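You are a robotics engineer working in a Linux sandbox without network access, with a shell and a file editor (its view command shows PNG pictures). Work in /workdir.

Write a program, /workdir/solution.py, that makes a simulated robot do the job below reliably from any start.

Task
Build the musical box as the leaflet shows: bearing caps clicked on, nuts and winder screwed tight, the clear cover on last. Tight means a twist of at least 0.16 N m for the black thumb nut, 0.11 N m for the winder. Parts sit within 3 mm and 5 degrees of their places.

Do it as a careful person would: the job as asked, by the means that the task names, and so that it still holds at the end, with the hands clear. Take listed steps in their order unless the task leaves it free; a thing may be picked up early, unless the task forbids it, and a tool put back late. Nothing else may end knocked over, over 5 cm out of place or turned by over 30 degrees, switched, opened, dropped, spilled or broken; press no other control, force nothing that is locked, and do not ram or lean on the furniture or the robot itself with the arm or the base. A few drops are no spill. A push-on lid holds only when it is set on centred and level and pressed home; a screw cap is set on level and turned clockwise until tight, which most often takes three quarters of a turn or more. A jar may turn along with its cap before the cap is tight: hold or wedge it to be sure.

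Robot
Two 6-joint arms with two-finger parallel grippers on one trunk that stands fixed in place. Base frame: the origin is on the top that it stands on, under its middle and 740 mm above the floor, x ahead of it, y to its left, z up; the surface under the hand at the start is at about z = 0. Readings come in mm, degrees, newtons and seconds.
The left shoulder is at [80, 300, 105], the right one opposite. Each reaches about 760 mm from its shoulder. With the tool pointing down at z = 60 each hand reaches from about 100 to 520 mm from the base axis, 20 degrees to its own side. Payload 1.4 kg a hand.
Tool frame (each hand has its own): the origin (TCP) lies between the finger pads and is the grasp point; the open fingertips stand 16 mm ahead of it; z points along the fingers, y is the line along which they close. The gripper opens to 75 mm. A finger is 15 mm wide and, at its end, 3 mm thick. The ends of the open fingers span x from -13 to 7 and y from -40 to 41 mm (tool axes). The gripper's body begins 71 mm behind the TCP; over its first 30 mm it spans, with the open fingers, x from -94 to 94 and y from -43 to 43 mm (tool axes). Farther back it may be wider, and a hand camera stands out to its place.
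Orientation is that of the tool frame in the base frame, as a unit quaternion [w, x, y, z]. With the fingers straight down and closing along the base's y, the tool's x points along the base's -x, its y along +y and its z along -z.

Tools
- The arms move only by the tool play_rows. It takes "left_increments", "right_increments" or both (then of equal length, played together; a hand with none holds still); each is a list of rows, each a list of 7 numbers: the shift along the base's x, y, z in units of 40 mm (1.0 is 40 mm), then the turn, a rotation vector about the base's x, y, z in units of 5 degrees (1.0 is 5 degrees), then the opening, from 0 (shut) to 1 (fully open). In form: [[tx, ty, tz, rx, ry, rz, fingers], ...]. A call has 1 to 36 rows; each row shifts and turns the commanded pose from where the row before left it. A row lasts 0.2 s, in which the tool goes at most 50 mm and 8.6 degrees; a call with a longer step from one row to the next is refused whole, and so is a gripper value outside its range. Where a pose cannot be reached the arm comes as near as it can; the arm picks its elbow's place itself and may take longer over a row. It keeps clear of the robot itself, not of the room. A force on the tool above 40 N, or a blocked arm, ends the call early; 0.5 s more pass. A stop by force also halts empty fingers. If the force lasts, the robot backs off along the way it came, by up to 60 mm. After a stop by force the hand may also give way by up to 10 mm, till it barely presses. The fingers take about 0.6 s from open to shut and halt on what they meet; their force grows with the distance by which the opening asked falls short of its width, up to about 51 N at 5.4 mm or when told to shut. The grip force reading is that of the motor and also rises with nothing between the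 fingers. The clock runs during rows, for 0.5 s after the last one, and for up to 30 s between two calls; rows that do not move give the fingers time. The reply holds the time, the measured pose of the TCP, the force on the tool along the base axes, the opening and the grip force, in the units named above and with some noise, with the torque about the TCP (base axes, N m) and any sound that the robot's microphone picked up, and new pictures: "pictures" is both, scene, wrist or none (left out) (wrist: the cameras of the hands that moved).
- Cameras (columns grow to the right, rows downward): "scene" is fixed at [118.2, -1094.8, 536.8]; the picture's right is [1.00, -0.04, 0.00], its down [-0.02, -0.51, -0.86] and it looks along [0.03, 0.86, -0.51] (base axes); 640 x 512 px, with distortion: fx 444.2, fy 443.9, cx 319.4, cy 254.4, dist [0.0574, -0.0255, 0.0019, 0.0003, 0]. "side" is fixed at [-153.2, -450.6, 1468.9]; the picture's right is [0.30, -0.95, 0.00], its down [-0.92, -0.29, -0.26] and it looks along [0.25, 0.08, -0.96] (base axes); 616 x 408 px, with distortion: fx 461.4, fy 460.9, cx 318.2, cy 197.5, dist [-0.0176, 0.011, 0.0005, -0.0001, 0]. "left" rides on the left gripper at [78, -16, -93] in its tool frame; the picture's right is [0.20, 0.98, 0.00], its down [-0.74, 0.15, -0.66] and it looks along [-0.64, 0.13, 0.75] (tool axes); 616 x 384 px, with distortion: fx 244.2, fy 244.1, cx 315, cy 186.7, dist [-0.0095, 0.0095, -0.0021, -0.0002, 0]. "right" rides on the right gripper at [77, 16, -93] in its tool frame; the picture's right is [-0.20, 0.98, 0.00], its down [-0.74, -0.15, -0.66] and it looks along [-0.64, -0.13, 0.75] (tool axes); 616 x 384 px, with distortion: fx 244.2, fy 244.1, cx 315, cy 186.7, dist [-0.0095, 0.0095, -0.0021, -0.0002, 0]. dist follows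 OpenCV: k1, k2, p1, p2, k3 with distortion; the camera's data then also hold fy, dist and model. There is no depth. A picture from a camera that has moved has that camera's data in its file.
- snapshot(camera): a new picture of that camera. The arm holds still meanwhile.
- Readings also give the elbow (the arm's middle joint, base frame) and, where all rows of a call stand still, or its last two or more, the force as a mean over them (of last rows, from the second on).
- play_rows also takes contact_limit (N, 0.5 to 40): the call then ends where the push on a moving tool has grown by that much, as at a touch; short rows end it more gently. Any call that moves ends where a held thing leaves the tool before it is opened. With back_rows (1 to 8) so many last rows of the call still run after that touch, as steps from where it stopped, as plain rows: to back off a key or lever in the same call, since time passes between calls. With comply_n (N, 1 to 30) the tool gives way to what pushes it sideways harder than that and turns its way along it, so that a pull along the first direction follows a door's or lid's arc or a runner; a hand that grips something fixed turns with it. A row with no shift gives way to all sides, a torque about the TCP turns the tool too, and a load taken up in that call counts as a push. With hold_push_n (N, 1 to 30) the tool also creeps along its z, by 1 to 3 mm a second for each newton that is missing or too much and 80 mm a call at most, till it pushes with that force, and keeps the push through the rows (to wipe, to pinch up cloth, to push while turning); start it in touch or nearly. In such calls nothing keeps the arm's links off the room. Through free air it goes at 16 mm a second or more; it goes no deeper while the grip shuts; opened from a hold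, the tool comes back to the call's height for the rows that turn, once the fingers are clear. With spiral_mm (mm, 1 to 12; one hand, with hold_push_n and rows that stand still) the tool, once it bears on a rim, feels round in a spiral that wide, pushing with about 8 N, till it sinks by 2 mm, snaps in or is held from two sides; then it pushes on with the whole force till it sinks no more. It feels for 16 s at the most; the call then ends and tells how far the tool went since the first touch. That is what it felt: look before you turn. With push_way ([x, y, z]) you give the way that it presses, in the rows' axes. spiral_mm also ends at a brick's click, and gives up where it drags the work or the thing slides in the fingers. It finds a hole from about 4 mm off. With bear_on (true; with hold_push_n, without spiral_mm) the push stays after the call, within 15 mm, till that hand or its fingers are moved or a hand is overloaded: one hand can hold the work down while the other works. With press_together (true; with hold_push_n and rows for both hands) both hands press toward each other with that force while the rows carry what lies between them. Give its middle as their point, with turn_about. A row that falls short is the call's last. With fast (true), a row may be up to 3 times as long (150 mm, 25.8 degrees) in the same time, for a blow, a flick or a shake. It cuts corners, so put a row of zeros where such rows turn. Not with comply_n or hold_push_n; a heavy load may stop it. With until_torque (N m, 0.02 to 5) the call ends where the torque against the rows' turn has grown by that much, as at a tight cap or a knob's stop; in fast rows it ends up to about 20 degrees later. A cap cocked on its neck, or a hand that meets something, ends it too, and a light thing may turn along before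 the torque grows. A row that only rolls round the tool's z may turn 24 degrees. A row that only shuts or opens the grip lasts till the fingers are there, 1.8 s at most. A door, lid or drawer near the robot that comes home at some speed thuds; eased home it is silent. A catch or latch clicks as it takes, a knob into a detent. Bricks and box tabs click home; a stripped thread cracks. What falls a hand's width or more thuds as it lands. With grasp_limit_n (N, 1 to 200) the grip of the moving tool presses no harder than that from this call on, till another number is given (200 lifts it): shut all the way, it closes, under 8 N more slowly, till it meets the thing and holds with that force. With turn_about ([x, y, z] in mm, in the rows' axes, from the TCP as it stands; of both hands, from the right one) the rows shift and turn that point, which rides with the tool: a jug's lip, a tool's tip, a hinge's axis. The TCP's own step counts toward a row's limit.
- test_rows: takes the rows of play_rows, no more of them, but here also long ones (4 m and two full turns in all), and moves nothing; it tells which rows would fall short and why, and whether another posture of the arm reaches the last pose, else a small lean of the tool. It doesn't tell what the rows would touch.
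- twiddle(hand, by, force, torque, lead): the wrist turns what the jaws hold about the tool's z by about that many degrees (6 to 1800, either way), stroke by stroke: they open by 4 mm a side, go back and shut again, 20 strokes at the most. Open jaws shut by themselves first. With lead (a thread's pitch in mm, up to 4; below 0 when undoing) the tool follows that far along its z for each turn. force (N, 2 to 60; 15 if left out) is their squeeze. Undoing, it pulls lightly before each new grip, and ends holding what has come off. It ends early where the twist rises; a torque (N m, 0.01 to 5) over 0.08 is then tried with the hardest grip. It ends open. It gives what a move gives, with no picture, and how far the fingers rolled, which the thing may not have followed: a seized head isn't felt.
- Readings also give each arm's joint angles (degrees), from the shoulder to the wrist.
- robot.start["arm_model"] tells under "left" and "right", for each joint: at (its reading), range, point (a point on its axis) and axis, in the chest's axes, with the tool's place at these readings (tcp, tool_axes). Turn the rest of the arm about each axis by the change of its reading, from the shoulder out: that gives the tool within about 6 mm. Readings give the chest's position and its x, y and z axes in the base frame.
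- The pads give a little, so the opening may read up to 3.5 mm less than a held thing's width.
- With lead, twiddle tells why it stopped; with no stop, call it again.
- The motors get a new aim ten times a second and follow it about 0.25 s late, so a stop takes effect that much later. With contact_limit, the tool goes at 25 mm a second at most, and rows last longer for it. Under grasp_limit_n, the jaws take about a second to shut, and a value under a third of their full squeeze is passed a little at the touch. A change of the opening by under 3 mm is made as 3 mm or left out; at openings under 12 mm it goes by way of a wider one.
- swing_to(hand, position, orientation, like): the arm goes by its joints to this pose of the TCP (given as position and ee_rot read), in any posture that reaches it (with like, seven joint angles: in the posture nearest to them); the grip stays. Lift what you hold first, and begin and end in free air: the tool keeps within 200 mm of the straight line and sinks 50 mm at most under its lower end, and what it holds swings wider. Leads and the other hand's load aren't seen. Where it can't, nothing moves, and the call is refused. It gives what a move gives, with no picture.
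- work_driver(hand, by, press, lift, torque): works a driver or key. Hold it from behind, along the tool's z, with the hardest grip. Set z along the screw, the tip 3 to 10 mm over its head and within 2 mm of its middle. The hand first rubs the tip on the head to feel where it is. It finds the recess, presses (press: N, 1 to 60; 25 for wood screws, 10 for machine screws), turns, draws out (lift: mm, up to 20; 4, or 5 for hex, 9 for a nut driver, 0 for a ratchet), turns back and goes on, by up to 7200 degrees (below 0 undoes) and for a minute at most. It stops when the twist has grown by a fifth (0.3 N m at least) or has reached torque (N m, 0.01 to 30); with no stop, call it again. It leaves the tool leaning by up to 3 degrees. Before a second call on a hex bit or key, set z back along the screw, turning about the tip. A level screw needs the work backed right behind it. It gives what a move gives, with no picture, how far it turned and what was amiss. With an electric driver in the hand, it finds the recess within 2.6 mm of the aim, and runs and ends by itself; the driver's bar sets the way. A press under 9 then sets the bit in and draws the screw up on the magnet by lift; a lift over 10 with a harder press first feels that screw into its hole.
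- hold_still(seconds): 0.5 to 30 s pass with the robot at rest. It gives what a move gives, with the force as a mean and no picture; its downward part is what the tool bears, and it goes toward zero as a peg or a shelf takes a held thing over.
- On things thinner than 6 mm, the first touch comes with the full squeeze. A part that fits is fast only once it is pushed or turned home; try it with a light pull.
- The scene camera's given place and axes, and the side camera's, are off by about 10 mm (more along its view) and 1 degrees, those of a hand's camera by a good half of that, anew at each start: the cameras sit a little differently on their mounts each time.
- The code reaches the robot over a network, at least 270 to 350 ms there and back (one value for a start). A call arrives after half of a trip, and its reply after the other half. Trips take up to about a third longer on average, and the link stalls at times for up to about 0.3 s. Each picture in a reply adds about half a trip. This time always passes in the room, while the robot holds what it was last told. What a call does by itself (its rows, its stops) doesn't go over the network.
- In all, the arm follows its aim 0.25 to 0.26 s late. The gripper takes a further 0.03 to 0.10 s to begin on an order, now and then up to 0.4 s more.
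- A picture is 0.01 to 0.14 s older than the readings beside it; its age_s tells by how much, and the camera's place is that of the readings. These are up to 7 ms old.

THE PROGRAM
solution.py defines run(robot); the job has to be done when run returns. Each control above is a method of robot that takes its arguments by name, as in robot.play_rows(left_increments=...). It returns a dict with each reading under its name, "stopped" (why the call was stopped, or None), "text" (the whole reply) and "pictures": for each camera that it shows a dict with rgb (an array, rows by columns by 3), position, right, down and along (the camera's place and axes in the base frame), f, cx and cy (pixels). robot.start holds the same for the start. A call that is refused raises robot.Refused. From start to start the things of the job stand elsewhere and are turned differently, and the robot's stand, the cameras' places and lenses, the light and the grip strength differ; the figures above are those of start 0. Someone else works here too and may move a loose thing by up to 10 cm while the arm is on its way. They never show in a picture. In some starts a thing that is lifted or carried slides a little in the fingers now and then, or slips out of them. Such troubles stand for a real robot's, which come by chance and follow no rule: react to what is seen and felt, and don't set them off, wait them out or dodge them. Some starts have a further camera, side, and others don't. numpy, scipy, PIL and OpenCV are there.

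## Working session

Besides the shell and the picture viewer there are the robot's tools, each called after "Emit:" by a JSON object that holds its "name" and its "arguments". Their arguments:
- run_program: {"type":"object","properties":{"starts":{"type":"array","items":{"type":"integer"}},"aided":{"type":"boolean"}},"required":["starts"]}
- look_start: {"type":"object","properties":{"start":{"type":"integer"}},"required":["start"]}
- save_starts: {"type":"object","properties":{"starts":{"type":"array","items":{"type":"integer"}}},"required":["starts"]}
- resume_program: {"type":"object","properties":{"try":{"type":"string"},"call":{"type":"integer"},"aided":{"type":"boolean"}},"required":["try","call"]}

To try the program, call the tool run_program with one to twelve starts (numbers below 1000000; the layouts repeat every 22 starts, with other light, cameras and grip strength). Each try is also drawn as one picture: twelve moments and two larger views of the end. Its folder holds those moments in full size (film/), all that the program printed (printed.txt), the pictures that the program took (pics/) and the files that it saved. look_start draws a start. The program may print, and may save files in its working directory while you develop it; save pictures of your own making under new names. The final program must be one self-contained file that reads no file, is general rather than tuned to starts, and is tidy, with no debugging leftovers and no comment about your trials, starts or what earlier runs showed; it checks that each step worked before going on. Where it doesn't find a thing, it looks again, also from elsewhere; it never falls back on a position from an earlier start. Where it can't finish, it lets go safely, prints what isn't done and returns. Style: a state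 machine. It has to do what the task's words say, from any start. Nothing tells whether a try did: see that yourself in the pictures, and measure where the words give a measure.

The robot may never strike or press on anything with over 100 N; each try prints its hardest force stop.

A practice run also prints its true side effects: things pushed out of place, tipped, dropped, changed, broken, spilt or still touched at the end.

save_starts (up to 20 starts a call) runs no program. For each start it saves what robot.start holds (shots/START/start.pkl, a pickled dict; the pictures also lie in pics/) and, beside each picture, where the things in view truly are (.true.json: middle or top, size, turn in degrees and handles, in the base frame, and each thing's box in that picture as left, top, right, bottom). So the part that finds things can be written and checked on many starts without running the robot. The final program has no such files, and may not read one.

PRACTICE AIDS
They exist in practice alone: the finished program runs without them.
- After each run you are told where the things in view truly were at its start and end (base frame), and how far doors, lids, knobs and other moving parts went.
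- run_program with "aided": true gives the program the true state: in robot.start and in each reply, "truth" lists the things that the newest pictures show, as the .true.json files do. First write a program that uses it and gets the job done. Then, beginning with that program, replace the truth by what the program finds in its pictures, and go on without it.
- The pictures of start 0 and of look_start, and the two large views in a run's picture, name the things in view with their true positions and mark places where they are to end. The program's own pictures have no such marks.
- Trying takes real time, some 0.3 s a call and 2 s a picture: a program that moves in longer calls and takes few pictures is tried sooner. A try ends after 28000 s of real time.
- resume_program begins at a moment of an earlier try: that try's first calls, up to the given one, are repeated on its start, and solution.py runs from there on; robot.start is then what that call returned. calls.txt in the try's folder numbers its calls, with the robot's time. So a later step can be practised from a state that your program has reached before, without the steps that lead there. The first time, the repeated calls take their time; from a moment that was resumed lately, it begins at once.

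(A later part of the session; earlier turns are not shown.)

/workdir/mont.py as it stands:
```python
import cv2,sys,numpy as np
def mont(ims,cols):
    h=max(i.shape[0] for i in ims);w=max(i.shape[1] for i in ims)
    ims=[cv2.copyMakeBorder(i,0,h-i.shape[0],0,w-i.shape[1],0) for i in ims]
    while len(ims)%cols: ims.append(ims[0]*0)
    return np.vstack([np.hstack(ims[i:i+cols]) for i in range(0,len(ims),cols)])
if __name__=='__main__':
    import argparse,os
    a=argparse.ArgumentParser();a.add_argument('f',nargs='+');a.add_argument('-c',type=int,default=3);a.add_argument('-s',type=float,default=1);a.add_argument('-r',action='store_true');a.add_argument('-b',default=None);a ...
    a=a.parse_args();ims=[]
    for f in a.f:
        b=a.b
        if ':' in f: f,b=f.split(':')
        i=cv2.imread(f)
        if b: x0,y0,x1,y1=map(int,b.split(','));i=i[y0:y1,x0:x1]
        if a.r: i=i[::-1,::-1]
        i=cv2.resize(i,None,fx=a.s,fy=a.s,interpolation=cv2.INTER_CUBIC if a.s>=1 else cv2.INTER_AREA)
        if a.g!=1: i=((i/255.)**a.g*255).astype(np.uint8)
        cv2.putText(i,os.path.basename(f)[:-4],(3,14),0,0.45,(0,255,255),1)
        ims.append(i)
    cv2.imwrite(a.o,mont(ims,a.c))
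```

```bash
cd /workdir; cat devhook.py exp2.py exp3.py exp5.py
```

```text
# ---- development hooks
import os, pickle, time, sys, json, glob
np.set_printoptions(precision=2, suppress=True, linewidth=200)
DEV = dict(calls=0, shown=0)
def log(*a):
    with open('log.txt', 'a') as f: print(*a, file=f)
def show(picture, body, fit, tag=''):
    B = picture.arm.belief
    uv = picture.pixels(apply(fit.T, body.shape.corners)); c = (uv.max(0) + uv.min(0)) / 2; r = float(np.clip((uv.max(0) - uv.min(0)).max() * .75, 45, 260)); sc = 200 / r
    A = np.array([[sc, 0, 200 - sc * c[0]], [0, sc, 200 - sc * c[1]]])
    im = cv2.warpAffine(picture.rgb[:, :, ::-1], A, (400, 400), flags=cv2.INTER_CUBIC); im = ((im / 255.) ** .8 * 255).astype(np.uint8)
    for u, v in Outline(picture, body.shape, fit.T, B.blockers(picture, body)).uv @ A[:, :2].T + A[:, 2]: cv2.circle(im, (int(u + .5), int(v + .5)), 0, (255, 0, 255), -1)
    DEV['shown'] += 1; name = '%03d_%02d_%s' % (DEV['calls'], DEV['shown'] % 100, body.name)
    cv2.putText(im, name + ' %.2f' % fit.support + tag, (4, 14), 0, .5, (0, 255, 255), 1); os.makedirs('fit', exist_ok=True); cv2.imwrite('fit/' + name + '.jpg', im, [1, 92])
class Recorder:
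    def __init__(s, robot): s.r = robot; s.start = robot.start; s.Refused = robot.Refused
    def __getstate__(s): return {}
    def __getattr__(s, name):
        if name.startswith('__'): raise AttributeError(name)
        def call(**k):
            r = getattr(s.r, name)(**k); DEV['calls'] += 1
            os.makedirs('rec', exist_ok=True); pickle.dump((name, k, r), open('rec/%04d.pkl' % DEV['calls'], 'wb'))
            h = k.get('hand') or ('left' if 'left_increments' in k else 'right'); rows = k.get(h + '_increments')
            o = {a: b for a, b in k.items() if 'increments' not in a}
            if h + '_position' in r:
                tot = np.sum(rows, 0)[:6] * [40, 40, 40, 5, 5, 5] if rows else ''
                extra = [l for l in r['text'].split('\n') if not l.startswith(('t:', 'left_', 'right_', 'chest', 'left joints', 'right joints', 'truth'))]
                log('#%d t%.0f %s %s n%d' % (DEV['calls'], r['t'], h[0], name if name != 'play_rows' else '', len(rows or ())), np.round(tot, 1) if rows else '', o or '', '-> p', r[h + '_position'], 'F', r[h + '_ft_force'], 'M', r[h + '_torque'], 'gap', r[h + '_finger_gap'], r[h + '_grasp_force'], ('STOP ' + str(r['stopped'])[:70]) if r['stopped'] else '', ' | '.join(l for l in extra if not l.startswith('stopped in row'))[:400])
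            DEV['last'] = r
            return r
        return call
def truth(name):
    return [(t['centre'], t['yaw'], t['tilt'], t['foot_top_z']) for t in DEV['last'].get('truth', []) if name in t['name']]
sys.path.insert(0,'/workdir')
NAMES={'pinned cylinder':'cylinder','steel comb':'comb','copper clamp bar':'bar','spring barrel':'barrel','governor wheel':'wheel','air brake':'brake','clear cover':'cover','bearing cap':'cap','black thumb nut':'nut','winder':'winder'}
BY={0:-160,5:-160,7:-160,8:-160,19:-160,2:40,11:40,20:40,10:90,21:90,14:-60}
def things(s):
    th=[]
    for ss in (s%22, s%22+22):
        for f in glob.glob(f'/workdir/shots/{ss}/pics/*.true.json'): th+=json.load(open(f))['things']
    return th
def true_pose(t):
    k=NAMES[t['name']];x,y,z=t['centre'];yaw=t['yaw'];f=t['foot_top_z'][0]
    if k=='cap': return flat(x,y,0,yaw+90)@CAP_LYING
    if k=='winder': return flat(x,y,0,yaw)@WINDER_LYING
    if k=="cylinder": return flat(x,y,z,yaw+180)@turn(1,-1.7 if z<16 else 0)
    if k in('comb','bar','cover'): return flat(x,y,f,yaw+90)
    return flat(x,y,0,yaw)
SEATS={'cylinder':[(flat(22.2,-3.07,57.9,90),0)],'cap':[(shift(*p,51.9),3) for p in POSTS],'comb':[(shift(-21.5,-5.07,52.3),16)],'bar':[(shift(-36.25,-5.07,58.3),1.5)],'nut':[(shift(*p,62.3),0) for p in STUDS],
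 'barrel':[(shift(*ARBOR,33.9),0)],'winder':[(shift(*ARBOR,55),6)],'brake':[(flat(*BRAKE_PIN,35.9,90),0)],'wheel':[(shift(*WHEEL_PIN,33.9),0)],'cover':[(shift(z=21.6),0)]}
ENTRY={'cylinder':10,'cap':12.1,'comb':20.7,'bar':14.7,'nut':10.7,'barrel':31.2,'winder':10.1,'brake':27.5,'wheel':21.3,'cover':65}
def setup(H,s,th):
    B=H.belief;s=s%22
    B.base=B.add('base',BASE);B.put(B.base,flat(225 if s in(13,21) else 275,BY.get(s,140),0,0),variance(3,3,.3,.1,.1,1))
    H.room.fixtures.append((Shape([('',prism([(245,0),(440,0),(400,268)],-410,10))],step=10),B.base.T.copy()))
    for t in th:
        if t['name'] in NAMES:
            k=NAMES[t['name']];T=true_pose(t)
            if any(b.name==k and np.linalg.norm(b.T[:3,3]-T[:3,3])<14 for b in B.bodies): continue
            B.put(B.add(k,KINDS[k].shape),T,variance(3,3,.4,.4,.6,3))
def spots_for(H,b):
    obs=H.room.obstacles(b);g=np.array([(x,y,5) for x in range(100,460,20) for y in range(-480,200,20)],float)
    d=np.min([sh.distance(apply(inv(T),g)) for sh,T in obs],0)-b.shape.radius;spots=[]
    for _ in range(14):
        i=np.argmax(np.minimum(d,60)-0.03*np.linalg.norm(g[:,:2]-(200,-80),axis=1))
        if d[i]<15: break
        spots.append(g[i,:2]);d[np.linalg.norm(g-g[i],axis=1)<70]=-1
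    return spots
def look_base(H,arm):
    B=H.belief;n=0
    for dx,dy,yaw,pitch in((-20,-70,30,8),(-30,0,0,12),(-20,50,75,15),(-20,-40,-30,5)):
        T=B.base.T@pose(facing(yaw*arm.side,pitch),(dx,dy*arm.side,135))
        if leeway(B.reading_for(arm,T))>4:
            H.travel(arm,T,look=True);H.sight(arm.picture(),B.base)
def fetch(H,b,i=0):
    B=H.belief;seat,drop=SEATS[b.name][i];kind=KINDS[b.name]
    for _ in range(4):
        leg=Route(H.room,b,kind,[B.base.T@seat@t for t in ([turn(2,a) for a in range(0,180,5)] if b.name=='winder' else ROUND[:1])],drop,spots_for(H,b)).legs[0];arm=leg.arm
        log('== take',b.name,arm.name,kind.grips.index(leg.grip),leg.last);H.take(b,leg);log('truth',truth(b.name),'believed',apply(B.where(b),b.shape.centre))
        leg=Route(H.room,b,kind,[B.base.T@seat@t for t in ([turn(2,a) for a in range(0,180,5)] if b.name=='winder' else ROUND[:1])],drop,spots_for(H,b),arm,Grip(inv(b.T),leg.grip.width,0,leg.grip.fitting)).legs[0]
        if leg.last: return arm,inv(B.base.T)@leg.rest
        H.set_down(b,leg);log('truth',truth(b.name),'believed',apply(B.where(b),b.shape.centre))
def hover(H,arm,b,seat):
    B=H.belief;e=ENTRY[b.name];at=lambda h:raised(B.base.T@seat@inv(b.T),h)
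    H.travel(arm,at(e+15),look=True);p=arm.picture();H.sight(p,b);H.sight(p,B.base)
    arm.glide(at(e+5),look=True);p=arm.picture();H.sight(p,b);H.sight(p,B.base)
    H.align(arm,lambda:at(e+3),.5);log('truth',truth(b.name),'believed',apply(B.where(b),b.shape.centre));off(H,b,seat)
    return at
def off(H,b,seat):
    B=H.belief;T=B.where(b);S=B.base.T@seat;log('  offset',b.name,T[:3,3]-S[:3,3],spin_of(T[:3,:3]@S[:3,:3].T));return T[2,3]-S[2,3]
def check(H,arm,b,seat,h=30):
    B=H.belief;arm.glide(raised(arm.tool,h),15,look=True);p=arm.picture();H.sight(p,B.base);log('truth',truth(b.name))
    B.put(b,B.base.T@seat,variance(1,1,5,3,3,3));H.sight(p,b);off(H,b,seat);b.seat=seat
def drop_in(H,b,i=0,depth=-2):
    arm,seat=fetch(H,b,i);at=hover(H,arm,b,seat);e=ENTRY[b.name]
    arm.glide(at(max(depth,e-4)),2,contact_limit=6);h=off(H,b,seat)
    if h>max(depth,e-4)+2.5 and b.name in('barrel','brake','wheel','bar'):
        arm.play(rest=2,hold_push_n=6,spiral_mm=3,push_way=[0,0,-1]);h=off(H,b,seat)
    if depth<e-4:
        arm.glide(raised(arm.tool,depth-h),4,contact_limit=6);off(H,b,seat)
    arm.play(look=True);log('truth',truth(b.name))
    return arm,seat
def mark(H,name): log('MARK',name,DEV['calls']);pickle.dump((H,DEV['calls']),open(f'mark_{name}.pkl','wb'))
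def screw(H,arm,b,seat):
    r=H.robot
    arm.note(r.twiddle(hand=arm.name,by=360,force=25,lead=1.0));off(H,b,seat);arm.opening=arm.gap;arm.play(look=True);log('truth',truth(b.name))
    arm.note(r.twiddle(hand=arm.name,by=720,force=25,lead=1.0,torque=.2));off(H,b,seat);arm.opening=arm.gap;arm.play(look=True);log('truth',truth(b.name))
def run(robot):
    s=int(os.getcwd().split('start')[-1]);H=Hands(Recorder(robot));B=H.belief
    for a in H.arms: log('fingers',B.see_fingers(a.picture()))
    setup(H,s,things(s));R=H.arms[0];look_base(H,R)
    get=lambda k:[b for b in B.bodies if b.name==k and b.seat is None][0]
    for k in {0:['cylinder','cap','cap1','comb'],7:['barrel','winder'],8:['brake','wheel','cover'],5:['nut'],19:['comb','bar','nut']}[s]:
        i=int(k=='cap1');k=k.rstrip('1');b=get(k);mark(H,k+str(i))
        try:
            arm,seat=drop_in(H,b,i,{'comb':15.5,'bar':0}.get(k,-2));mark(H,k+str(i)+'in')
            if k=='nut': screw(H,arm,b,seat)
            if k=='cap':
                for f in(10,20,30): arm.glide(raised(arm.tool,-15),3,contact_limit=f);off(H,b,seat)
                arm.play([raised(arm.reading,3)])
            H.let_go(arm,2);check(H,arm,b,seat)
        except Setback as e: log('SETBACK',e);print('setback',k,e);break
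    if s==5:
        b=get('cap');spot=spots_for(H,b);spot=min(spot,key=lambda p:abs(np.hypot(p[0]-60,p[1]+300)-270));az=bearing(spot-(60,-300));log('spot',spot);R.opening=30
        for pitch in(0,52,-42,-36):
            try:
                G=flat(*spot,0,az)@pinch(0,pitch,0);low=apply(G,GRIPPER_CORNERS)[:,2].min();log('pitch',pitch,'lowest',low)
                H.travel(R,raised(G,18-low));R.glide(raised(G,-low-22),2,contact_limit=5,look=True)
                log('touch',pitch,apply(R.tool,GRIPPER_CORNERS)[:,2].min(),apply(R.tool,FINGER_END)[:,2].min(),angle_between(R.tool[:3,2],-Z));robot.snapshot(camera='scene');R.glide(raised(R.tool,30))
            except Setback as e: log(e)
sys.path.insert(0,'/workdir')
NAMES={'pinned cylinder':'cylinder','steel comb':'comb','copper clamp bar':'bar','spring barrel':'barrel','governor wheel':'wheel','air brake':'brake','clear cover':'cover','bearing cap':'cap','black thumb nut':'nut','winder':'winder'}
BY={0:-160,5:-160,7:-160,8:-160,19:-160,2:40,11:40,20:40,10:90,21:90,14:-60}
def things(s):
    th=[]
    for ss in (s%22, s%22+22):
        for f in glob.glob(f'/workdir/shots/{ss}/pics/*.true.json'): th+=json.load(open(f))['things']
    return th
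def true_pose(t):
    k=NAMES[t['name']];x,y,z=t['centre'];yaw=t['yaw'];f=t['foot_top_z'][0]
    if k=='cap': return flat(x,y,0,yaw+90)@CAP_LYING
    if k=='winder': return flat(x,y,0,yaw)@WINDER_LYING
    if k=="cylinder": return flat(x,y,z,yaw+180)@turn(1,-1.7 if z<16 else 0)
    if k in('comb','bar','cover'): return flat(x,y,f,yaw+90)
    return flat(x,y,0,yaw)
SEATS={'cylinder':[(flat(22.2,-3.07,57.9,90),0)],'cap':[(shift(*p,51.9),3) for p in POSTS],'comb':[(shift(-21.5,-5.07,52.3),16)],'bar':[(shift(-36.25,-5.07,58.3),1.5)],'nut':[(shift(*p,62.3),0) for p in STUDS],
 'barrel':[(shift(*ARBOR,33.9),0)],'winder':[(shift(*ARBOR,55),6)],'brake':[(flat(*BRAKE_PIN,35.9,90),0)],'wheel':[(shift(*WHEEL_PIN,33.9),0)],'cover':[(shift(z=21.6),0)]}
ENTRY={'cylinder':10,'cap':12.1,'comb':20.7,'bar':14.7,'nut':10.7,'barrel':31.2,'winder':10.1,'brake':27.5,'wheel':21.3,'cover':65}
def setup(H,s,th):
    B=H.belief;s=s%22
    B.base=B.add('base',BASE);B.put(B.base,flat(225 if s in(13,21) else 275,BY.get(s,140),0,0),variance(3,3,.3,.1,.1,1))
    H.room.fixtures.append((Shape([('',prism([(245,0),(440,0),(400,268)],-410,10))],step=10),B.base.T.copy()))
    for t in th:
        if t['name'] in NAMES:
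            k=NAMES[t['name']];T=true_pose(t)
            if any(b.name==k and np.linalg.norm(b.T[:3,3]-T[:3,3])<14 for b in B.bodies): continue
            B.put(B.add(k,KINDS[k].shape),T,variance(3,3,.4,.4,.6,3))
def spots_for(H,b):
    obs=H.room.obstacles(b);g=np.array([(x,y,5) for x in range(100,460,20) for y in range(-480,200,20)],float)
    d=np.min([sh.distance(apply(inv(T),g)) for sh,T in obs],0)-b.shape.radius;spots=[]
    for _ in range(14):
        i=np.argmax(np.minimum(d,60)-0.03*np.linalg.norm(g[:,:2]-(200,-80),axis=1))
        if d[i]<15: break
        spots.append(g[i,:2]);d[np.linalg.norm(g-g[i],axis=1)<70]=-1
    return spots
def look_base(H,arm):
    B=H.belief;n=0
    for dx,dy,yaw,pitch in((-20,-70,30,8),(-30,0,0,12),(-20,50,75,15),(-20,-40,-30,5)):
        T=B.base.T@pose(facing(yaw*arm.side,pitch),(dx,dy*arm.side,135))
        if leeway(B.reading_for(arm,T))>4:
            H.travel(arm,T,look=True);H.sight(arm.picture(),B.base)
def fetch(H,b,i=0):
    B=H.belief;seat,drop=SEATS[b.name][i];kind=KINDS[b.name]
    for _ in range(4):
        leg=Route(H.room,b,kind,[B.base.T@seat@t for t in ([turn(2,a) for a in range(0,180,5)] if b.name=='winder' else ROUND[:1])],drop,spots_for(H,b)).legs[0];arm=leg.arm
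        log('== take',b.name,arm.name,kind.grips.index(leg.grip),leg.last);H.take(b,leg);log('truth',truth(b.name),'believed',apply(B.where(b),b.shape.centre))
        leg=Route(H.room,b,kind,[B.base.T@seat@t for t in ([turn(2,a) for a in range(0,180,5)] if b.name=='winder' else ROUND[:1])],drop,spots_for(H,b),arm,Grip(inv(b.T),leg.grip.width,0,leg.grip.fitting)).legs[0]
        if leg.last: return arm,inv(B.base.T)@leg.rest
        H.set_down(b,leg);log('truth',truth(b.name),'believed',apply(B.where(b),b.shape.centre))
def hover(H,arm,b,seat):
    B=H.belief;e=ENTRY[b.name];at=lambda h:raised(B.base.T@seat@inv(b.T),h)
    H.travel(arm,at(e+15),look=True);p=arm.picture();H.sight(p,b);H.sight(p,B.base)
    arm.glide(at(e+5),look=True);p=arm.picture();H.sight(p,b);H.sight(p,B.base)
    H.align(arm,lambda:at(e+3),.5);log('truth',truth(b.name),'believed',apply(B.where(b),b.shape.centre));off(H,b,seat)
    return at
def off(H,b,seat):
    B=H.belief;T=B.where(b);S=B.base.T@seat;log('  offset',b.name,T[:3,3]-S[:3,3],spin_of(T[:3,:3]@S[:3,:3].T));return T[2,3]-S[2,3]
def check(H,arm,b,seat,h=30):
    B=H.belief;arm.glide(raised(arm.tool,h),15,look=True);p=arm.picture();H.sight(p,B.base);log('truth',truth(b.name))
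    B.put(b,B.base.T@seat,variance(1,1,5,3,3,3));H.sight(p,b);off(H,b,seat);b.seat=seat
def drop_in(H,b,i=0,depth=-2):
    arm,seat=fetch(H,b,i);at=hover(H,arm,b,seat);e=ENTRY[b.name]
    arm.glide(at(max(depth,e-4)),2,contact_limit=6);h=off(H,b,seat)
    if h>max(depth,e-4)+2.5 and b.name in('barrel','brake','wheel','bar'):
        arm.play(rest=2,hold_push_n=6,spiral_mm=3,push_way=[0,0,-1]);h=off(H,b,seat)
    if depth<e-4:
        arm.glide(raised(arm.tool,depth-h),4,contact_limit=6);off(H,b,seat)
    arm.play(look=True);log('truth',truth(b.name))
    return arm,seat
def mark(H,name): log('MARK',name,DEV['calls']);pickle.dump((H,DEV['calls']),open(f'mark_{name}.pkl','wb'))
def tw(H,arm,b,seat,**k):
    arm.note(H.robot.twiddle(hand=arm.name,**k));arm.opening=arm.gap;off(H,b,seat);arm.play(look=True);log('truth',truth(b.name));log('tool',twist_of(inv(H.belief.base.T@seat)@arm.tool@inv(pose(DOWN))))
def stroke(H,arm,b,seat,angle,**k):
    B=H.belief;C=B.base.T@seat;T0=arm.tool;n=math.ceil(abs(angle)/7.5);q0=B.reading_for(arm,T0)
    R0=arm.reading_at(q0);ax=shift(*B.where(b)[:3,3]) if arm.load else shift(*C[:3,3])
    rs=[arm.reading_at(B.reading_for(arm,ax@turn(2,angle*(i+1)/n)@inv(ax)@T0)) for i in range(n)]
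    return arm.play(rs,**k)
def touch_test(H,R):
    B=H.belief;R.opening=30
    for pitch in(0,25,-25,44):
        G=B.base.T@flat(22,-3,PLATE_TOP,80 if pitch>=0 else 100)@pinch(0,pitch,0)
        try:
            H.travel(R,raised(G,25),look=True);H.sight(R.picture(),B.base);R.glide(raised(G,-8),4,contact_limit=5,look=True)
            log('PLATE TOUCH',pitch,lowest(inv(B.base.T)@R.tool,fingertips(R.gap))[2]-PLATE_TOP);H.sight(R.picture(),B.base);log('PLATE TOUCH',pitch,lowest(inv(B.base.T)@R.tool,fingertips(R.gap))[2]-PLATE_TOP);R.glide(raised(R.tool,40))
        except Setback as e: log(e)
def run(robot):
    s=int(os.getcwd().split('start')[-1]);H=Hands(Recorder(robot));B=H.belief
    for a in H.arms: log('fingers',B.see_fingers(a.picture()))
    setup(H,s,things(s));R=H.arms[0];look_base(H,R)
    get=lambda k:[b for b in B.bodies if b.name==k and b.seat is None][0]
    if s in(5,8): touch_test(H,R)
    for k in {0:['cylinder','cap'],7:['barrel','winder'],8:['nut'],5:['nut'],19:['comb','bar','nut']}[s]:
        i=int(k=='cap1');k=k.rstrip('1');b=get(k);mark(H,k+str(i))
        try:
            if k=='nut':
                arm,seat=fetch(H,b,i)
                while leeway(B.reading_for(arm,B.base.T@seat@turn(2,10)@inv(b.T)))>8: seat=seat@turn(2,10)
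                at=hover(H,arm,b,seat);log('scale',B.x[b.scale]);arm.glide(at(0),2,contact_limit=5,look=True);off(H,b,seat);log('truth',truth(b.name));mark(H,'nutin')
                if s==5:
                    for _ in range(4):
                        stroke(H,arm,b,seat,-50,hold_push_n=4,look=True);off(H,b,seat);log('truth',truth(b.name))
                        if not arm.glide(raised(arm.tool,5),2,contact_limit=4): arm.glide(raised(arm.tool,-12),2,contact_limit=4)
                        off(H,b,seat)
                if s==8:
                    arm.play(rest=2,hold_push_n=5,spiral_mm=2.5,push_way=[0,0,-1],look=True);off(H,b,seat);log('truth',truth(b.name))
                    stroke(H,arm,b,seat,-200,hold_push_n=4,look=True);off(H,b,seat);log('truth',truth(b.name))
                tw(H,arm,b,seat,by=360,force=25,lead=1.0);tw(H,arm,b,seat,by=720,force=25,lead=1.0,torque=.2)
                continue
            arm,seat=drop_in(H,b,i,{'comb':15.5,'bar':0}.get(k,-2));mark(H,k+str(i)+'in')
            if k=='cap':
                for f in(10,20,30): arm.glide(raised(arm.tool,-15),3,contact_limit=f,look=True);off(H,b,seat);log('truth',truth(b.name))
                arm.play([raised(arm.reading,3)])
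            H.let_go(arm,2);check(H,arm,b,seat)
        except Setback as e: log('SETBACK',e);print('setback',k,e);break
sys.path.insert(0,'/workdir')
NAMES={'pinned cylinder':'cylinder','steel comb':'comb','copper clamp bar':'bar','spring barrel':'barrel','governor wheel':'wheel','air brake':'brake','clear cover':'cover','bearing cap':'cap','black thumb nut':'nut','winder':'winder'}
BY={0:-160,5:-160,7:-160,8:-160,19:-160,2:40,11:40,20:40,10:90,21:90,14:-60}
def things(s):
    th=[]
    for ss in (s%22, s%22+22):
        for f in glob.glob(f'/workdir/shots/{ss}/pics/*.true.json'): th+=json.load(open(f))['things']
    return th
def true_pose(t):
    k=NAMES[t['name']];x,y,z=t['centre'];yaw=t['yaw'];f=t['foot_top_z'][0]
    if k=='cap': return flat(x,y,0,yaw+90)@CAP_LYING
    if k=='winder': return flat(x,y,0,yaw)@WINDER_LYING
    if k=="cylinder": return flat(x,y,z,yaw+180)@turn(1,-1.7 if z<16 else 0)
    if k in('comb','bar','cover'): return flat(x,y,f,yaw+90)
    return flat(x,y,0,yaw)
SEATS={'cylinder':[(flat(22.2,-3.07,57.9,90),0)],'cap':[(shift(*p,51.9),3) for p in POSTS],'comb':[(shift(-21.5,-5.07,52.3),16)],'bar':[(shift(-36.25,-5.07,58.3),1.5)],'nut':[(shift(*p,62.3),0) for p in STUDS],
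 'barrel':[(shift(*ARBOR,33.9),0)],'winder':[(shift(*ARBOR,55),6)],'brake':[(flat(*BRAKE_PIN,35.9,90),0)],'wheel':[(shift(*WHEEL_PIN,33.9),0)],'cover':[(shift(z=21.6),0)]}
ENTRY={'cylinder':10,'cap':12.1,'comb':20.7,'bar':14.7,'nut':10.7,'barrel':31.2,'winder':10.1,'brake':27.5,'wheel':21.3,'cover':65}
def setup(H,s,th):
    B=H.belief;s=s%22
    B.base=B.add('base',BASE);B.put(B.base,flat(225 if s in(13,21) else 275,BY.get(s,140),0,0),variance(3,3,.3,.1,.1,1))
    H.room.fixtures.append((Shape([('',prism([(245,0),(440,0),(400,268)],-410,10))],step=10),B.base.T.copy()))
    for t in th:
        if t['name'] in NAMES:
            k=NAMES[t['name']];T=true_pose(t)
            if any(b.name==k and np.linalg.norm(b.T[:3,3]-T[:3,3])<14 for b in B.bodies): continue
            B.put(B.add(k,KINDS[k].shape),T,variance(3,3,.4,.4,.6,3))
def spots_for(H,b):
    obs=H.room.obstacles(b);g=np.array([(x,y,5) for x in range(100,460,20) for y in range(-480,200,20)],float)
    d=np.min([sh.distance(apply(inv(T),g)) for sh,T in obs],0)-b.shape.radius;spots=[]
    for _ in range(14):
        i=np.argmax(np.minimum(d,60)-0.03*np.linalg.norm(g[:,:2]-(200,-80),axis=1))
        if d[i]<15: break
        spots.append(g[i,:2]);d[np.linalg.norm(g-g[i],axis=1)<70]=-1
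    return spots
def look_base(H,arm):
    B=H.belief;n=0
    for dx,dy,yaw,pitch in((-20,-70,30,8),(-30,0,0,12),(-20,50,75,15),(-20,-40,-30,5)):
        T=B.base.T@pose(facing(yaw*arm.side,pitch),(dx,dy*arm.side,135))
        if leeway(B.reading_for(arm,T))>4:
            H.travel(arm,T,look=True);H.sight(arm.picture(),B.base)
def fetch(H,b,i=0):
    B=H.belief;seat,drop=SEATS[b.name][i];kind=KINDS[b.name]
    for _ in range(4):
        leg=Route(H.room,b,kind,[B.base.T@seat@t for t in ([turn(2,a) for a in range(0,180,5)] if b.name=='winder' else ROUND[:1])],drop,spots_for(H,b)).legs[0];arm=leg.arm
        log('== take',b.name,arm.name,kind.grips.index(leg.grip),leg.last);H.take(b,leg);log('truth',truth(b.name),'believed',apply(B.where(b),b.shape.centre))
        leg=Route(H.room,b,kind,[B.base.T@seat@t for t in ([turn(2,a) for a in range(0,180,5)] if b.name=='winder' else ROUND[:1])],drop,spots_for(H,b),arm,Grip(inv(b.T),leg.grip.width,0,leg.grip.fitting)).legs[0]
        if leg.last: return arm,inv(B.base.T)@leg.rest
        H.set_down(b,leg);log('truth',truth(b.name),'believed',apply(B.where(b),b.shape.centre))
def hover(H,arm,b,seat):
    B=H.belief;e=ENTRY[b.name];at=lambda h:raised(B.base.T@seat@inv(b.T),h)
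    H.travel(arm,at(e+15),look=True);p=arm.picture();H.sight(p,b);H.sight(p,B.base)
    arm.glide(at(e+5),look=True);p=arm.picture();H.sight(p,b);H.sight(p,B.base)
    H.align(arm,lambda:at(e+3),.5);log('truth',truth(b.name),'believed',apply(B.where(b),b.shape.centre));off(H,b,seat)
    return at
def off(H,b,seat):
    B=H.belief;T=B.where(b);S=B.base.T@seat;log('  offset',b.name,T[:3,3]-S[:3,3],spin_of(T[:3,:3]@S[:3,:3].T));return T[2,3]-S[2,3]
def check(H,arm,b,seat,h=30):
    B=H.belief;arm.glide(raised(arm.tool,h),15,look=True);p=arm.picture();H.sight(p,B.base);log('truth',truth(b.name))
    B.put(b,B.base.T@seat,variance(1,1,5,3,3,3));H.sight(p,b);off(H,b,seat);b.seat=seat
def drop_in(H,b,i=0,depth=-2):
    arm,seat=fetch(H,b,i);at=hover(H,arm,b,seat);e=ENTRY[b.name]
    arm.glide(at(max(depth,e-4)),2,contact_limit=6);h=off(H,b,seat)
    if h>max(depth,e-4)+2.5 and b.name in('barrel','brake','wheel','bar'):
        arm.play(rest=2,hold_push_n=6,spiral_mm=3,push_way=[0,0,-1]);h=off(H,b,seat)
    if depth<e-4:
        arm.glide(raised(arm.tool,depth-h),4,contact_limit=6);off(H,b,seat)
    arm.play(look=True);log('truth',truth(b.name))
    return arm,seat
def mark(H,name): log('MARK',name,DEV['calls']);pickle.dump((H,DEV['calls']),open(f'mark_{name}.pkl','wb'))
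def tw(H,arm,b,seat,**k):
    arm.note(H.robot.twiddle(hand=arm.name,**k));arm.opening=arm.gap;off(H,b,seat);arm.play(look=True);log('truth',truth(b.name));log('tool',twist_of(inv(H.belief.base.T@seat)@arm.tool@inv(pose(DOWN))))
def stroke(H,arm,b,seat,angle,**k):
    B=H.belief;C=B.base.T@seat;T0=arm.tool;n=math.ceil(abs(angle)/7.5);q0=B.reading_for(arm,T0)
    R0=arm.reading_at(q0);ax=shift(*B.where(b)[:3,3]) if arm.load else shift(*C[:3,3])
    rs=[arm.reading_at(B.reading_for(arm,ax@turn(2,angle*(i+1)/n)@inv(ax)@T0)) for i in range(n)]
    return arm.play(rs,**k)
def touch_test(H,R):
    B=H.belief;R.opening=30
    for pitch in(0,25,-25,44):
        G=B.base.T@flat(22,-3,PLATE_TOP,80 if pitch>=0 else 100)@pinch(0,pitch,0)
        try:
            H.travel(R,raised(G,25),look=True);H.sight(R.picture(),B.base);R.glide(raised(G,-8),4,contact_limit=5,look=True)
            log('PLATE TOUCH',pitch,lowest(inv(B.base.T)@R.tool,fingertips(R.gap))[2]-PLATE_TOP);H.sight(R.picture(),B.base);log('PLATE TOUCH',pitch,lowest(inv(B.base.T)@R.tool,fingertips(R.gap))[2]-PLATE_TOP);R.glide(raised(R.tool,40))
        except Setback as e: log(e)
def resume(robot,path):
    H,n=pickle.load(open(path,'rb'));H.robot=Recorder(robot);DEV['calls']=n
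    for a in H.arms: a.robot=H.robot;a.note(robot.start)
    return H
def run(robot):
    H=resume(robot,'/workdir/runs/011_start19/mark_nutin.pkl');B=H.belief;arm=H.arms[0];b=arm.load
    C=B.base.T@shift(*STUDS[0],0);hold=inv(b.T);z=B.where(b)[2,3];yaw0=bearing(B.where(b)[:,0])
    at=lambda yaw,z:flat(*C[:2,3],z,yaw)@hold
    hi=lo=yaw=yaw0
    while leeway(B.reading_for(arm,at(hi+2,z)))>8: hi+=2
    while leeway(B.reading_for(arm,at(lo-2,z)))>8: lo-=2
    log('range',lo,hi)
    def go(y0,y1,z0,z1,step,**k):
        n=math.ceil(abs(y1-y0)/step);return arm.play([arm.reading_at(B.reading_for(arm,at(y0+(y1-y0)*(i+1)/n,z0+(z1-z0)*(i+1)/n))) for i in range(n)],**k)
    for it in range(16):
        stop=go(yaw,lo,z,z-(yaw-lo)/360*.85,7.5,until_torque=.08,look=it%3==0);now=yaw-(yaw-bearing((arm.tool@b.T)[:,0])+20)%360+20;z-=(yaw-now)/360*.85;yaw=now;log('yaw',yaw,'z',z,(arm.tool@b.T)[:3,3]-C[:3,3],truth('nut')[:1])
        if stop: break
        arm.grip(34);go(yaw,hi,z,z,22,fast=True);yaw=hi;log('back',(arm.tool@b.T)[:3,3]-C[:3,3]);arm.grip(0)
    arm.grip(34);go(yaw,hi-30,z,z,22,fast=True);yaw=hi-30;arm.grip(0);arm.play(look=True);log(truth('nut')[:1])
    for i in range(30):
        R0=arm.reading;arm.play([R0@turn(2,2.0)],rest=3,look=i%3==2);log('step',i,bearing((arm.tool@b.T)[:,0]),arm.reply['right_torque'][2],truth('nut')[:1])
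        if abs(arm.reply['right_torque'][2])>1.5: break
```

```bash
cd /workdir; cat mock.py tplan.py dv.py truth.py
```

```text
# kinematic mock: catches plain errors
import sys,os,pickle,numpy as np
s=int(sys.argv[1]);os.makedirs(f'/tmp/mock_start{s}',exist_ok=True);os.chdir(f'/tmp/mock_start{s}');os.system('rm -rf log.txt fit rec')
sys.path.insert(0,'/workdir');from devsol import *
class Mock:
    Refused=RuntimeError
    def __init__(m):
        m.start=pickle.load(open(f'/workdir/shots/{s}/start.pkl','rb'));m.r=dict(m.start);m.T={}
        for h in('left','right'):
            w,x,y,z=m.r[h+'_ee_rot'];m.T[h]=pose(Rotation.from_quat([x,y,z,w]).as_matrix(),m.r[h+'_position'])
    def play_rows(m,**k):
        r=m.r=dict(m.r);r['stopped']=None;r['pictures']={};r['text']=''
        for h in('left','right'):
            for row in k.get(h+'_increments',()):
                assert np.linalg.norm(row[:3])<=1.25 and np.linalg.norm(row[3:6])*5<=8.6 and 0<=row[6]<=1,row
                m.T[h]=pose(spin(np.array(row[3:6])*5)@m.T[h][:3,:3],m.T[h][:3,3]+np.array(row[:3])*40);r['t']+=.2;r[h+'_finger_gap']=row[6]*75
                r[h+'_position']=m.T[h][:3,3].round(1).tolist();r[h+'_ee_rot']=np.roll(Rotation.from_matrix(m.T[h][:3,:3]).as_quat(),1)
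                if k.get('pictures'): r['pictures'][h]={**m.start['pictures'][h],'rgb':np.zeros((384,616,3),np.uint8)}
        r['t']+=.9;return r
    def snapshot(m,**k): return m.r
    def twiddle(m,**k): return m.play_rows()
t=time.time();run(Mock());print(s,'calls',DEV['calls'],'t',DEV['last']['t'],'cpu',time.time()-t)
exec(open('dv.py').read())
from truth import things
NAMES={'pinned cylinder':'cylinder','steel comb':'comb','copper clamp bar':'bar','spring barrel':'barrel','governor wheel':'wheel','air brake':'brake','clear cover':'cover','bearing cap':'cap','black thumb nut':'nut','winder':'winder'}
def true_pose(t):
    k=NAMES[t['name']];x,y,z=t['centre'];yaw=t['yaw'];f=t['foot_top_z'][0]
    if k=='cap': return flat(x,y,0,yaw+90)@CAP_LYING
    if k=='winder': return flat(x,y,0,yaw)@WINDER_LYING
    if k=="cylinder": return flat(x,y,z,yaw+180)
    if k in('comb','bar','cover'): return flat(x,y,f,yaw+90)
    return flat(x,y,0,yaw)
SEATS={'cylinder':[(flat(22.2,-3.07,57.9,90),0)],'cap':[(shift(*p,51.9),3) for p in POSTS],'comb':[(shift(-21.5,-5.07,52.3),16)],'bar':[(shift(-36.25,-5.07,58.3),1.5)],'nut':[(shift(*p,62.3),0) for p in STUDS],
 'barrel':[(shift(*ARBOR,33.9),0)],'winder':[(shift(*ARBOR,55),6)],'brake':[(flat(*BRAKE_PIN,35.9,90),0)],'wheel':[(shift(*WHEEL_PIN,33.9),0)],'cover':[(shift(z=21.6),0)]}
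class Rb: pass
if __name__=='__main__':
  for s in map(int,sys.argv[1:]):
    rb=Rb();rb.start=rd(f'shots/{s}/start.pkl');B=Belief();arms=[Arm(h,rb,B) for h in('right','left')]
    for a in arms: a.joints=PARKED
    room=Room(B,arms);th=things(s);bodies=[];B.base=B.add('base',BASE);B.put(B.base,flat(225 if s in(13,21) else 275,{0:-160,5:-160,7:-160,8:-160,19:-160,2:40,11:40,20:40,10:90,21:90,14:-60}.get(s,140),0,0),np.zeros((6,6)));room.fixtures.append((Shape([('',prism([(245,0),(440,0),(400,268)],-410,10))],step=10),B.base.T.copy()))
    for t in th:
        if t['name'] in NAMES:
            k=NAMES[t['name']];T=true_pose(t)
            if any(b.name==k and np.linalg.norm(b.T[:3,3]-T[:3,3])<12 for b in bodies): continue
            b=B.add(k,KINDS[k].shape);B.put(b,T,np.zeros((6,6)));bodies.append(b)
    if B.base is None: print(s,'no base');continue
    out=[];t0=time.time()
    for k in KINDS:
        for b,(seat,drop) in zip([b for b in bodies if b.name==k],SEATS[k]):
            obs=room.obstacles(b);g=np.array([(x,y,5) for x in range(100,460,20) for y in range(-480,200,20)],float)
            d=np.min([sh.distance(apply(inv(T),g)) for sh,T in obs],0);spots=[]
            d=d-b.shape.radius
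            for _ in range(14):
                i=np.argmax(np.minimum(d,60)-0.03*np.linalg.norm(g[:,:2]-(200,-80),axis=1))
                if d[i]<15: break
                spots.append(g[i,:2]);d[np.linalg.norm(g-g[i],axis=1)<70]=-1
            t=time.time()
            try:
                r=Route(room,b,KINDS[k],[B.base.T@seat@t for t in ([turn(2,a) for a in range(0,180,5)] if b.name=='winder' else ROUND[:1])],drop,spots)
                out.append(k+':'+''.join(l.arm.name[0].upper()+str(KINDS[k].grips.index(l.grip)) for l in r.legs)+('(%.0fs)'%(time.time()-t) if time.time()-t>2 else ''))
            except Setback as e: out.append(k+':FAIL(%d,%.0fs)'%(len(spots),time.time()-t))
            b.seat=seat
    print(s,B.base.T[:2,3],' '.join(out),flush=True)
import pickle,time,sys,glob,json,os
for f in sorted(glob.glob('/workdir/src/[a-z]_*.py')):
    if f[13] in os.environ.get('MODS','abcdefghijklmnopqrstuvwxy'): exec(compile(open(f).read(),f,'exec'))
from mont import mont
np.set_printoptions(precision=2,suppress=True,linewidth=200)
def rd(f): return pickle.load(open(f,'rb'))
def reading(r,h):
    w,x,y,z=r[h+'_ee_rot'];return pose(Rotation.from_quat([x,y,z,w]).as_matrix(),r[h+'_position'])
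def campose(p):
    u,_,vt=np.linalg.svd(np.array([p['right'],p['down'],p['along']]).T);return pose(u@vt,p['position'])
class FakeArm:
    def __init__(s,B,name,start):
        s.name=name;s.side=1 if name=='right' else -1;s.slot=B.allot(B.ARM_SPREAD);s.load=0;s.B=B;s.foot=shift(60,-300*s.side,0);s.set(start);s.believed_at=s.joints
        s.mount=inv(reading(start,name))@campose(start['pictures'][name])
    def set(s,r):
        s.joints=joints_for(reading(r,s.name),s.side);s.gap=r[s.name+'_finger_gap']
    def pic(s,r):
        s.set(r);s.B.travel(s,s.joints);p=Picture(r['pictures'][s.name],s);p.r=r;return p
def draw(pic,items,scale=2,crop=None,gamma=0.8):
    im=cv2.resize(pic.rgb[:,:,::-1],None,fx=scale,fy=scale,interpolation=cv2.INTER_CUBIC);im=((im/255.)**gamma*255).astype(np.uint8)
    for k,(shape,T,others) in enumerate(items):
        for u,v in (Outline(pic,shape,T,others).uv+.5)*scale-.5:
            cv2.circle(im,(int(u+.5),int(v+.5)),1 if scale>4.5 else 0,[(255,0,255),(0,0,255),(255,255,0)][k%3],-1)
    if crop is not None:
        x,y,r=crop;im=cv2.getRectSubPix(im,(int(2*r*scale),int(2*r*scale)),(float(x*scale),float(y*scale)))
    return im
BASEXY={0:(275,-160),1:(275,140),2:(275,40),10:(275,90),14:(275,-60),21:(225,90),3:(275,140),4:(275,140),5:(275,-160),9:(275,140),13:(225,140),20:(275,40)}
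bpar=dict(ph=21,pc=2,pw=2,px=60.1,py=114.4,pz=32,cw=1.5,ch=1.5,bx0=-47,bx1=-21.3,by0=-54.7,by1=44.6,bz=50.2,sx=-35.1,sy0=-37,sy1=26.9,sr=2.5,sz=71.4,ax=-24.3,ay=85.8,az=66.5,ar=3,
 kx=-21.1,ky=-91.8,kz=60.5,kr=1.5,fr=5,fz=34,wx=21.9,wy=-92,wz=53.2,wr=1.5,qx=22.6,qy0=-67.4,qy1=61.3,qw=8.8,qt=4,qz=49,qz2=62,qi=3.4,qi2=6.9,qz3=58,lx=75,ly=130,tc=1.5,sc=1.2,ac=1.2)
def mkbase(p):
    g=type('g',(),p)
    so=[('walnut',np.vstack([slab(g.lx,g.ly,0,g.ph-g.pc),slab(g.lx-g.pw,g.ly-g.pw,0,g.ph)[1::2]])),
        ('brass',np.vstack([slab(g.px,g.py,g.ph,g.pz-g.ch),slab(g.px-g.cw,g.py-g.cw,0,g.pz)[1::2]])),
        ('',box(g.bx0,g.bx1,g.by0,g.by1,g.pz,g.bz))]
    pin=lambda x,y,r,z0,z1,c: ('',lathe([(r,z0),(r,z1-c*1.5),(r-c,z1)],x,y))
    so+=[pin(g.sx,g.sy0,g.sr,g.bz,g.sz,g.sc),pin(g.sx,g.sy1,g.sr,g.bz,g.sz,g.sc),pin(g.ax,g.ay,g.ar,g.pz,g.az,g.ac),pin(g.kx,g.ky,g.kr,g.fz,g.kz,.8),('',rod(g.fr,g.pz,g.fz,g.kx,g.ky)),pin(g.wx,g.wy,g.wr,g.pz,g.wz,.8)]
    for y in(g.qy0,g.qy1):
        so.append(('',box(g.qx-g.qw,g.qx+g.qw,y-g.qt,y+g.qt,g.pz,g.qz)))
        for s in(1,-1): so.append(('',prism([(g.qx+s*g.qi,g.qz),(g.qx+s*g.qw,g.qz),(g.qx+s*g.qw,g.qz2),(g.qx+s*g.qi2,g.qz2),(g.qx+s*g.qi,g.qz3)],y-g.qt,y+g.qt)))
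    return so
def bundle(obs,make,par,free,sched=((4,1.5),(4,1.5),(3,1.2),(3,1),(3,.8),(2,.6),(2,.6)),psig=2,holes=None,step=1.5,prior=None):
    """obs: [pic,T,others,spread]; make(par)->solids; holes(par)->holes"""
    par=dict(par);p0=dict(par)
    def verts(p): return [np.asarray(v,float) for _,v in make(p)]+[lathe([(r,z)],x,y)[::2] for x,y,z,r in (holes(p) if holes else ())]
    mv=[np.zeros(6) for o in obs];Ts=[o[1] for o in obs]
    for reach,sig in sched:
        S=Shape(make(par),holes(par) if holes else (),step);vs=verts(par);V=np.vstack(vs);own=np.concatenate([[i]*len(v) for i,v in enumerate(vs)])
        Wt=np.zeros((len(S.points),len(V)))
        for i in range(len(S.points)):
            c=np.nonzero(own==S.owner[i])[0];d=V[c]-S.points[i];t=d@S.tangents[i];off=np.linalg.norm(d-np.outer(t,S.tangents[i]),axis=1)
            a=np.argmin(off+1e3*(t>0));b=np.argmin(off+1e3*(t<0));Wt[i,c[a]]+=t[b]/(t[b]-t[a]);Wt[i,c[b]]+=-t[a]/(t[b]-t[a])
        dP=np.array([Wt@((np.vstack(verts({**par,k:par[k]+.02}))-V)/.02) for k in free]).reshape(len(free),len(S.points),3)
        data=[]
        for o,T in zip(obs,Ts):
            O=Outline(o[0],S,T,o[2]);Jp=O.jacobian()
            data.append((np.c_[Jp,np.einsum('kij,ij->ik',dP[:,O.index],Jp[:,:3])],*(o[0].edges_near(O.uv,O.normals,reach) if len(Jp) else (np.zeros((0,3)),)*2),O.weights,O.index))
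        N=6*len(obs);x=np.zeros(N+len(free))
        for it in range(5):
            H=np.zeros((len(x),len(x)));g=np.zeros(len(x));rs=[];ws=[];w0s=[]
            for i,(A,pl,st,w0,_) in enumerate(data):
                cols=np.r_[6*i:6*i+6,N:len(x)];pr=A@x[cols]
                w=st*np.exp(-0.5*((pl-pr[:,None])/sig)**2);sw=w.sum(1);tg=(w*pl).sum(1)/(sw+1e-9);ww=w0*sw/(sw+0.15)
                H[np.ix_(cols,cols)]+=A.T@(A*ww[:,None]);g[cols]+=A.T@(ww*tg);rs.append(tg-pr);ws.append(ww);w0s.append(w0)
                K=np.linalg.inv(obs[i][3]+1e-6*np.eye(6));H[6*i:6*i+6,6*i:6*i+6]+=K;g[6*i:6*i+6]-=K@mv[i]
            for j,k in enumerate(free):
                ps=(prior or {}).get(k,psig);H[N+j,N+j]+=1/ps**2;g[N+j]+=(p0[k]-par[k])/ps**2
            x=np.linalg.solve(H,g)
        mv=[m+x[6*i:6*i+6] for i,m in enumerate(mv)];Ts=[o[1]@twist(m) for o,m in zip(obs,mv)]
        for j,k in enumerate(free): par[k]=round(float(par[k]+x[N+j]),2)
    r=np.concatenate(rs);w=np.concatenate(ws);print('rms %.2f support %.2f'%(np.sqrt((w*r*r).sum()/w.sum()),w.sum()/np.concatenate(w0s).sum()))
    sd=np.sqrt(np.diag(np.linalg.inv(H)))[N:];print(' '.join(f'{k}={par[k]}'+('?' if e>.25 else '') for k,e in zip(free,sd)))
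    idx=np.concatenate([d[4] for d in data]);S.sup=np.bincount(idx,w,len(S.points))/(np.bincount(idx,np.concatenate(w0s),len(S.points))+1e-9);S.cnt=np.bincount(idx,None,len(S.points))
    return Ts,par,S,mv
class PA:
    def __init__(s,r,h): s.side=1 if h=='right' else -1;s.joints=joints_for(reading(r,h),s.side);s.gap=r[h+'_finger_gap'];s.load=0
def loadpic(f,h):
    r=rd(f);p=Picture(r['pictures'][h],PA(r,h));p.r=r;p.colour=p.light=p.red=p.blue=None;return p
import json,glob,pickle,sys
import numpy as np
def things(s):
    th={}
    for ss in (s%22, s%22+22):
        for f in glob.glob(f'shots/{ss}/pics/*.true.json'):
            for t in json.load(open(f))['things']:
                th[(t['name'],tuple(np.round(np.array(t['centre'])/6)))]=t
    return list(th.values())
if __name__=='__main__':
    import cv2
    tiles=[]
    for s in range(22):
        T=things(s)
        im=np.full((420,520,3),255,np.uint8)
        def P(x,y): return (int(200-y*0.4+0),int(340-x*0.55*0.4/0.55*1.0*1.3))
        sc=0.42
        def P(x,y): return (int(round(200-y*sc)),int(round(330-x*sc)))
        for yy in (300,-300):
            cv2.circle(im,P(60,yy),int(35*sc),(0,0,0),2)
        for t in T:
            c=t['centre'];sz=t['size'];a=np.radians(t['yaw'])
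            u=np.array([np.cos(a),np.sin(a)]);v=np.array([-u[1],u[0]])
            pts=[P(*(np.array(c[:2])+i*u*sz[0]/2+j*v*sz[1]/2)) for i,j in((1,1),(1,-1),(-1,-1),(-1,1))]
            cv2.polylines(im,[np.array(pts)],True,(200,0,0),1)
            cv2.putText(im,t['name'].split()[-1][:4],P(c[0],c[1]),0,0.4,(0,0,200),1)
        cv2.putText(im,str(s),(5,20),0,0.7,(0,0,0),2)
        cv2.rectangle(im,(0,0),(519,419),(0,0,0),1)
        tiles.append(im[60:400])
        cv2.putText(tiles[-1],str(s),(5,20),0,0.7,(0,0,0),2)
        print(s,'; '.join(f"{t['name'].split()[-1]} {t['centre'][0]:.0f},{t['centre'][1]:.0f},{t['centre'][2]:.0f} y{t['yaw']:.0f} t{t['tilt']}" for t in sorted(T,key=lambda t:t['name']) if t['name'] not in('black piano key','key block','fall board','front strip')))
    tiles+= [tiles[0]*0+255]*2
    for k in range(2):
        cv2.imwrite(f'v/lay{k}.png',np.vstack([np.hstack(tiles[k*12+i*3:k*12+i*3+3]) for i in range(4)]))
```

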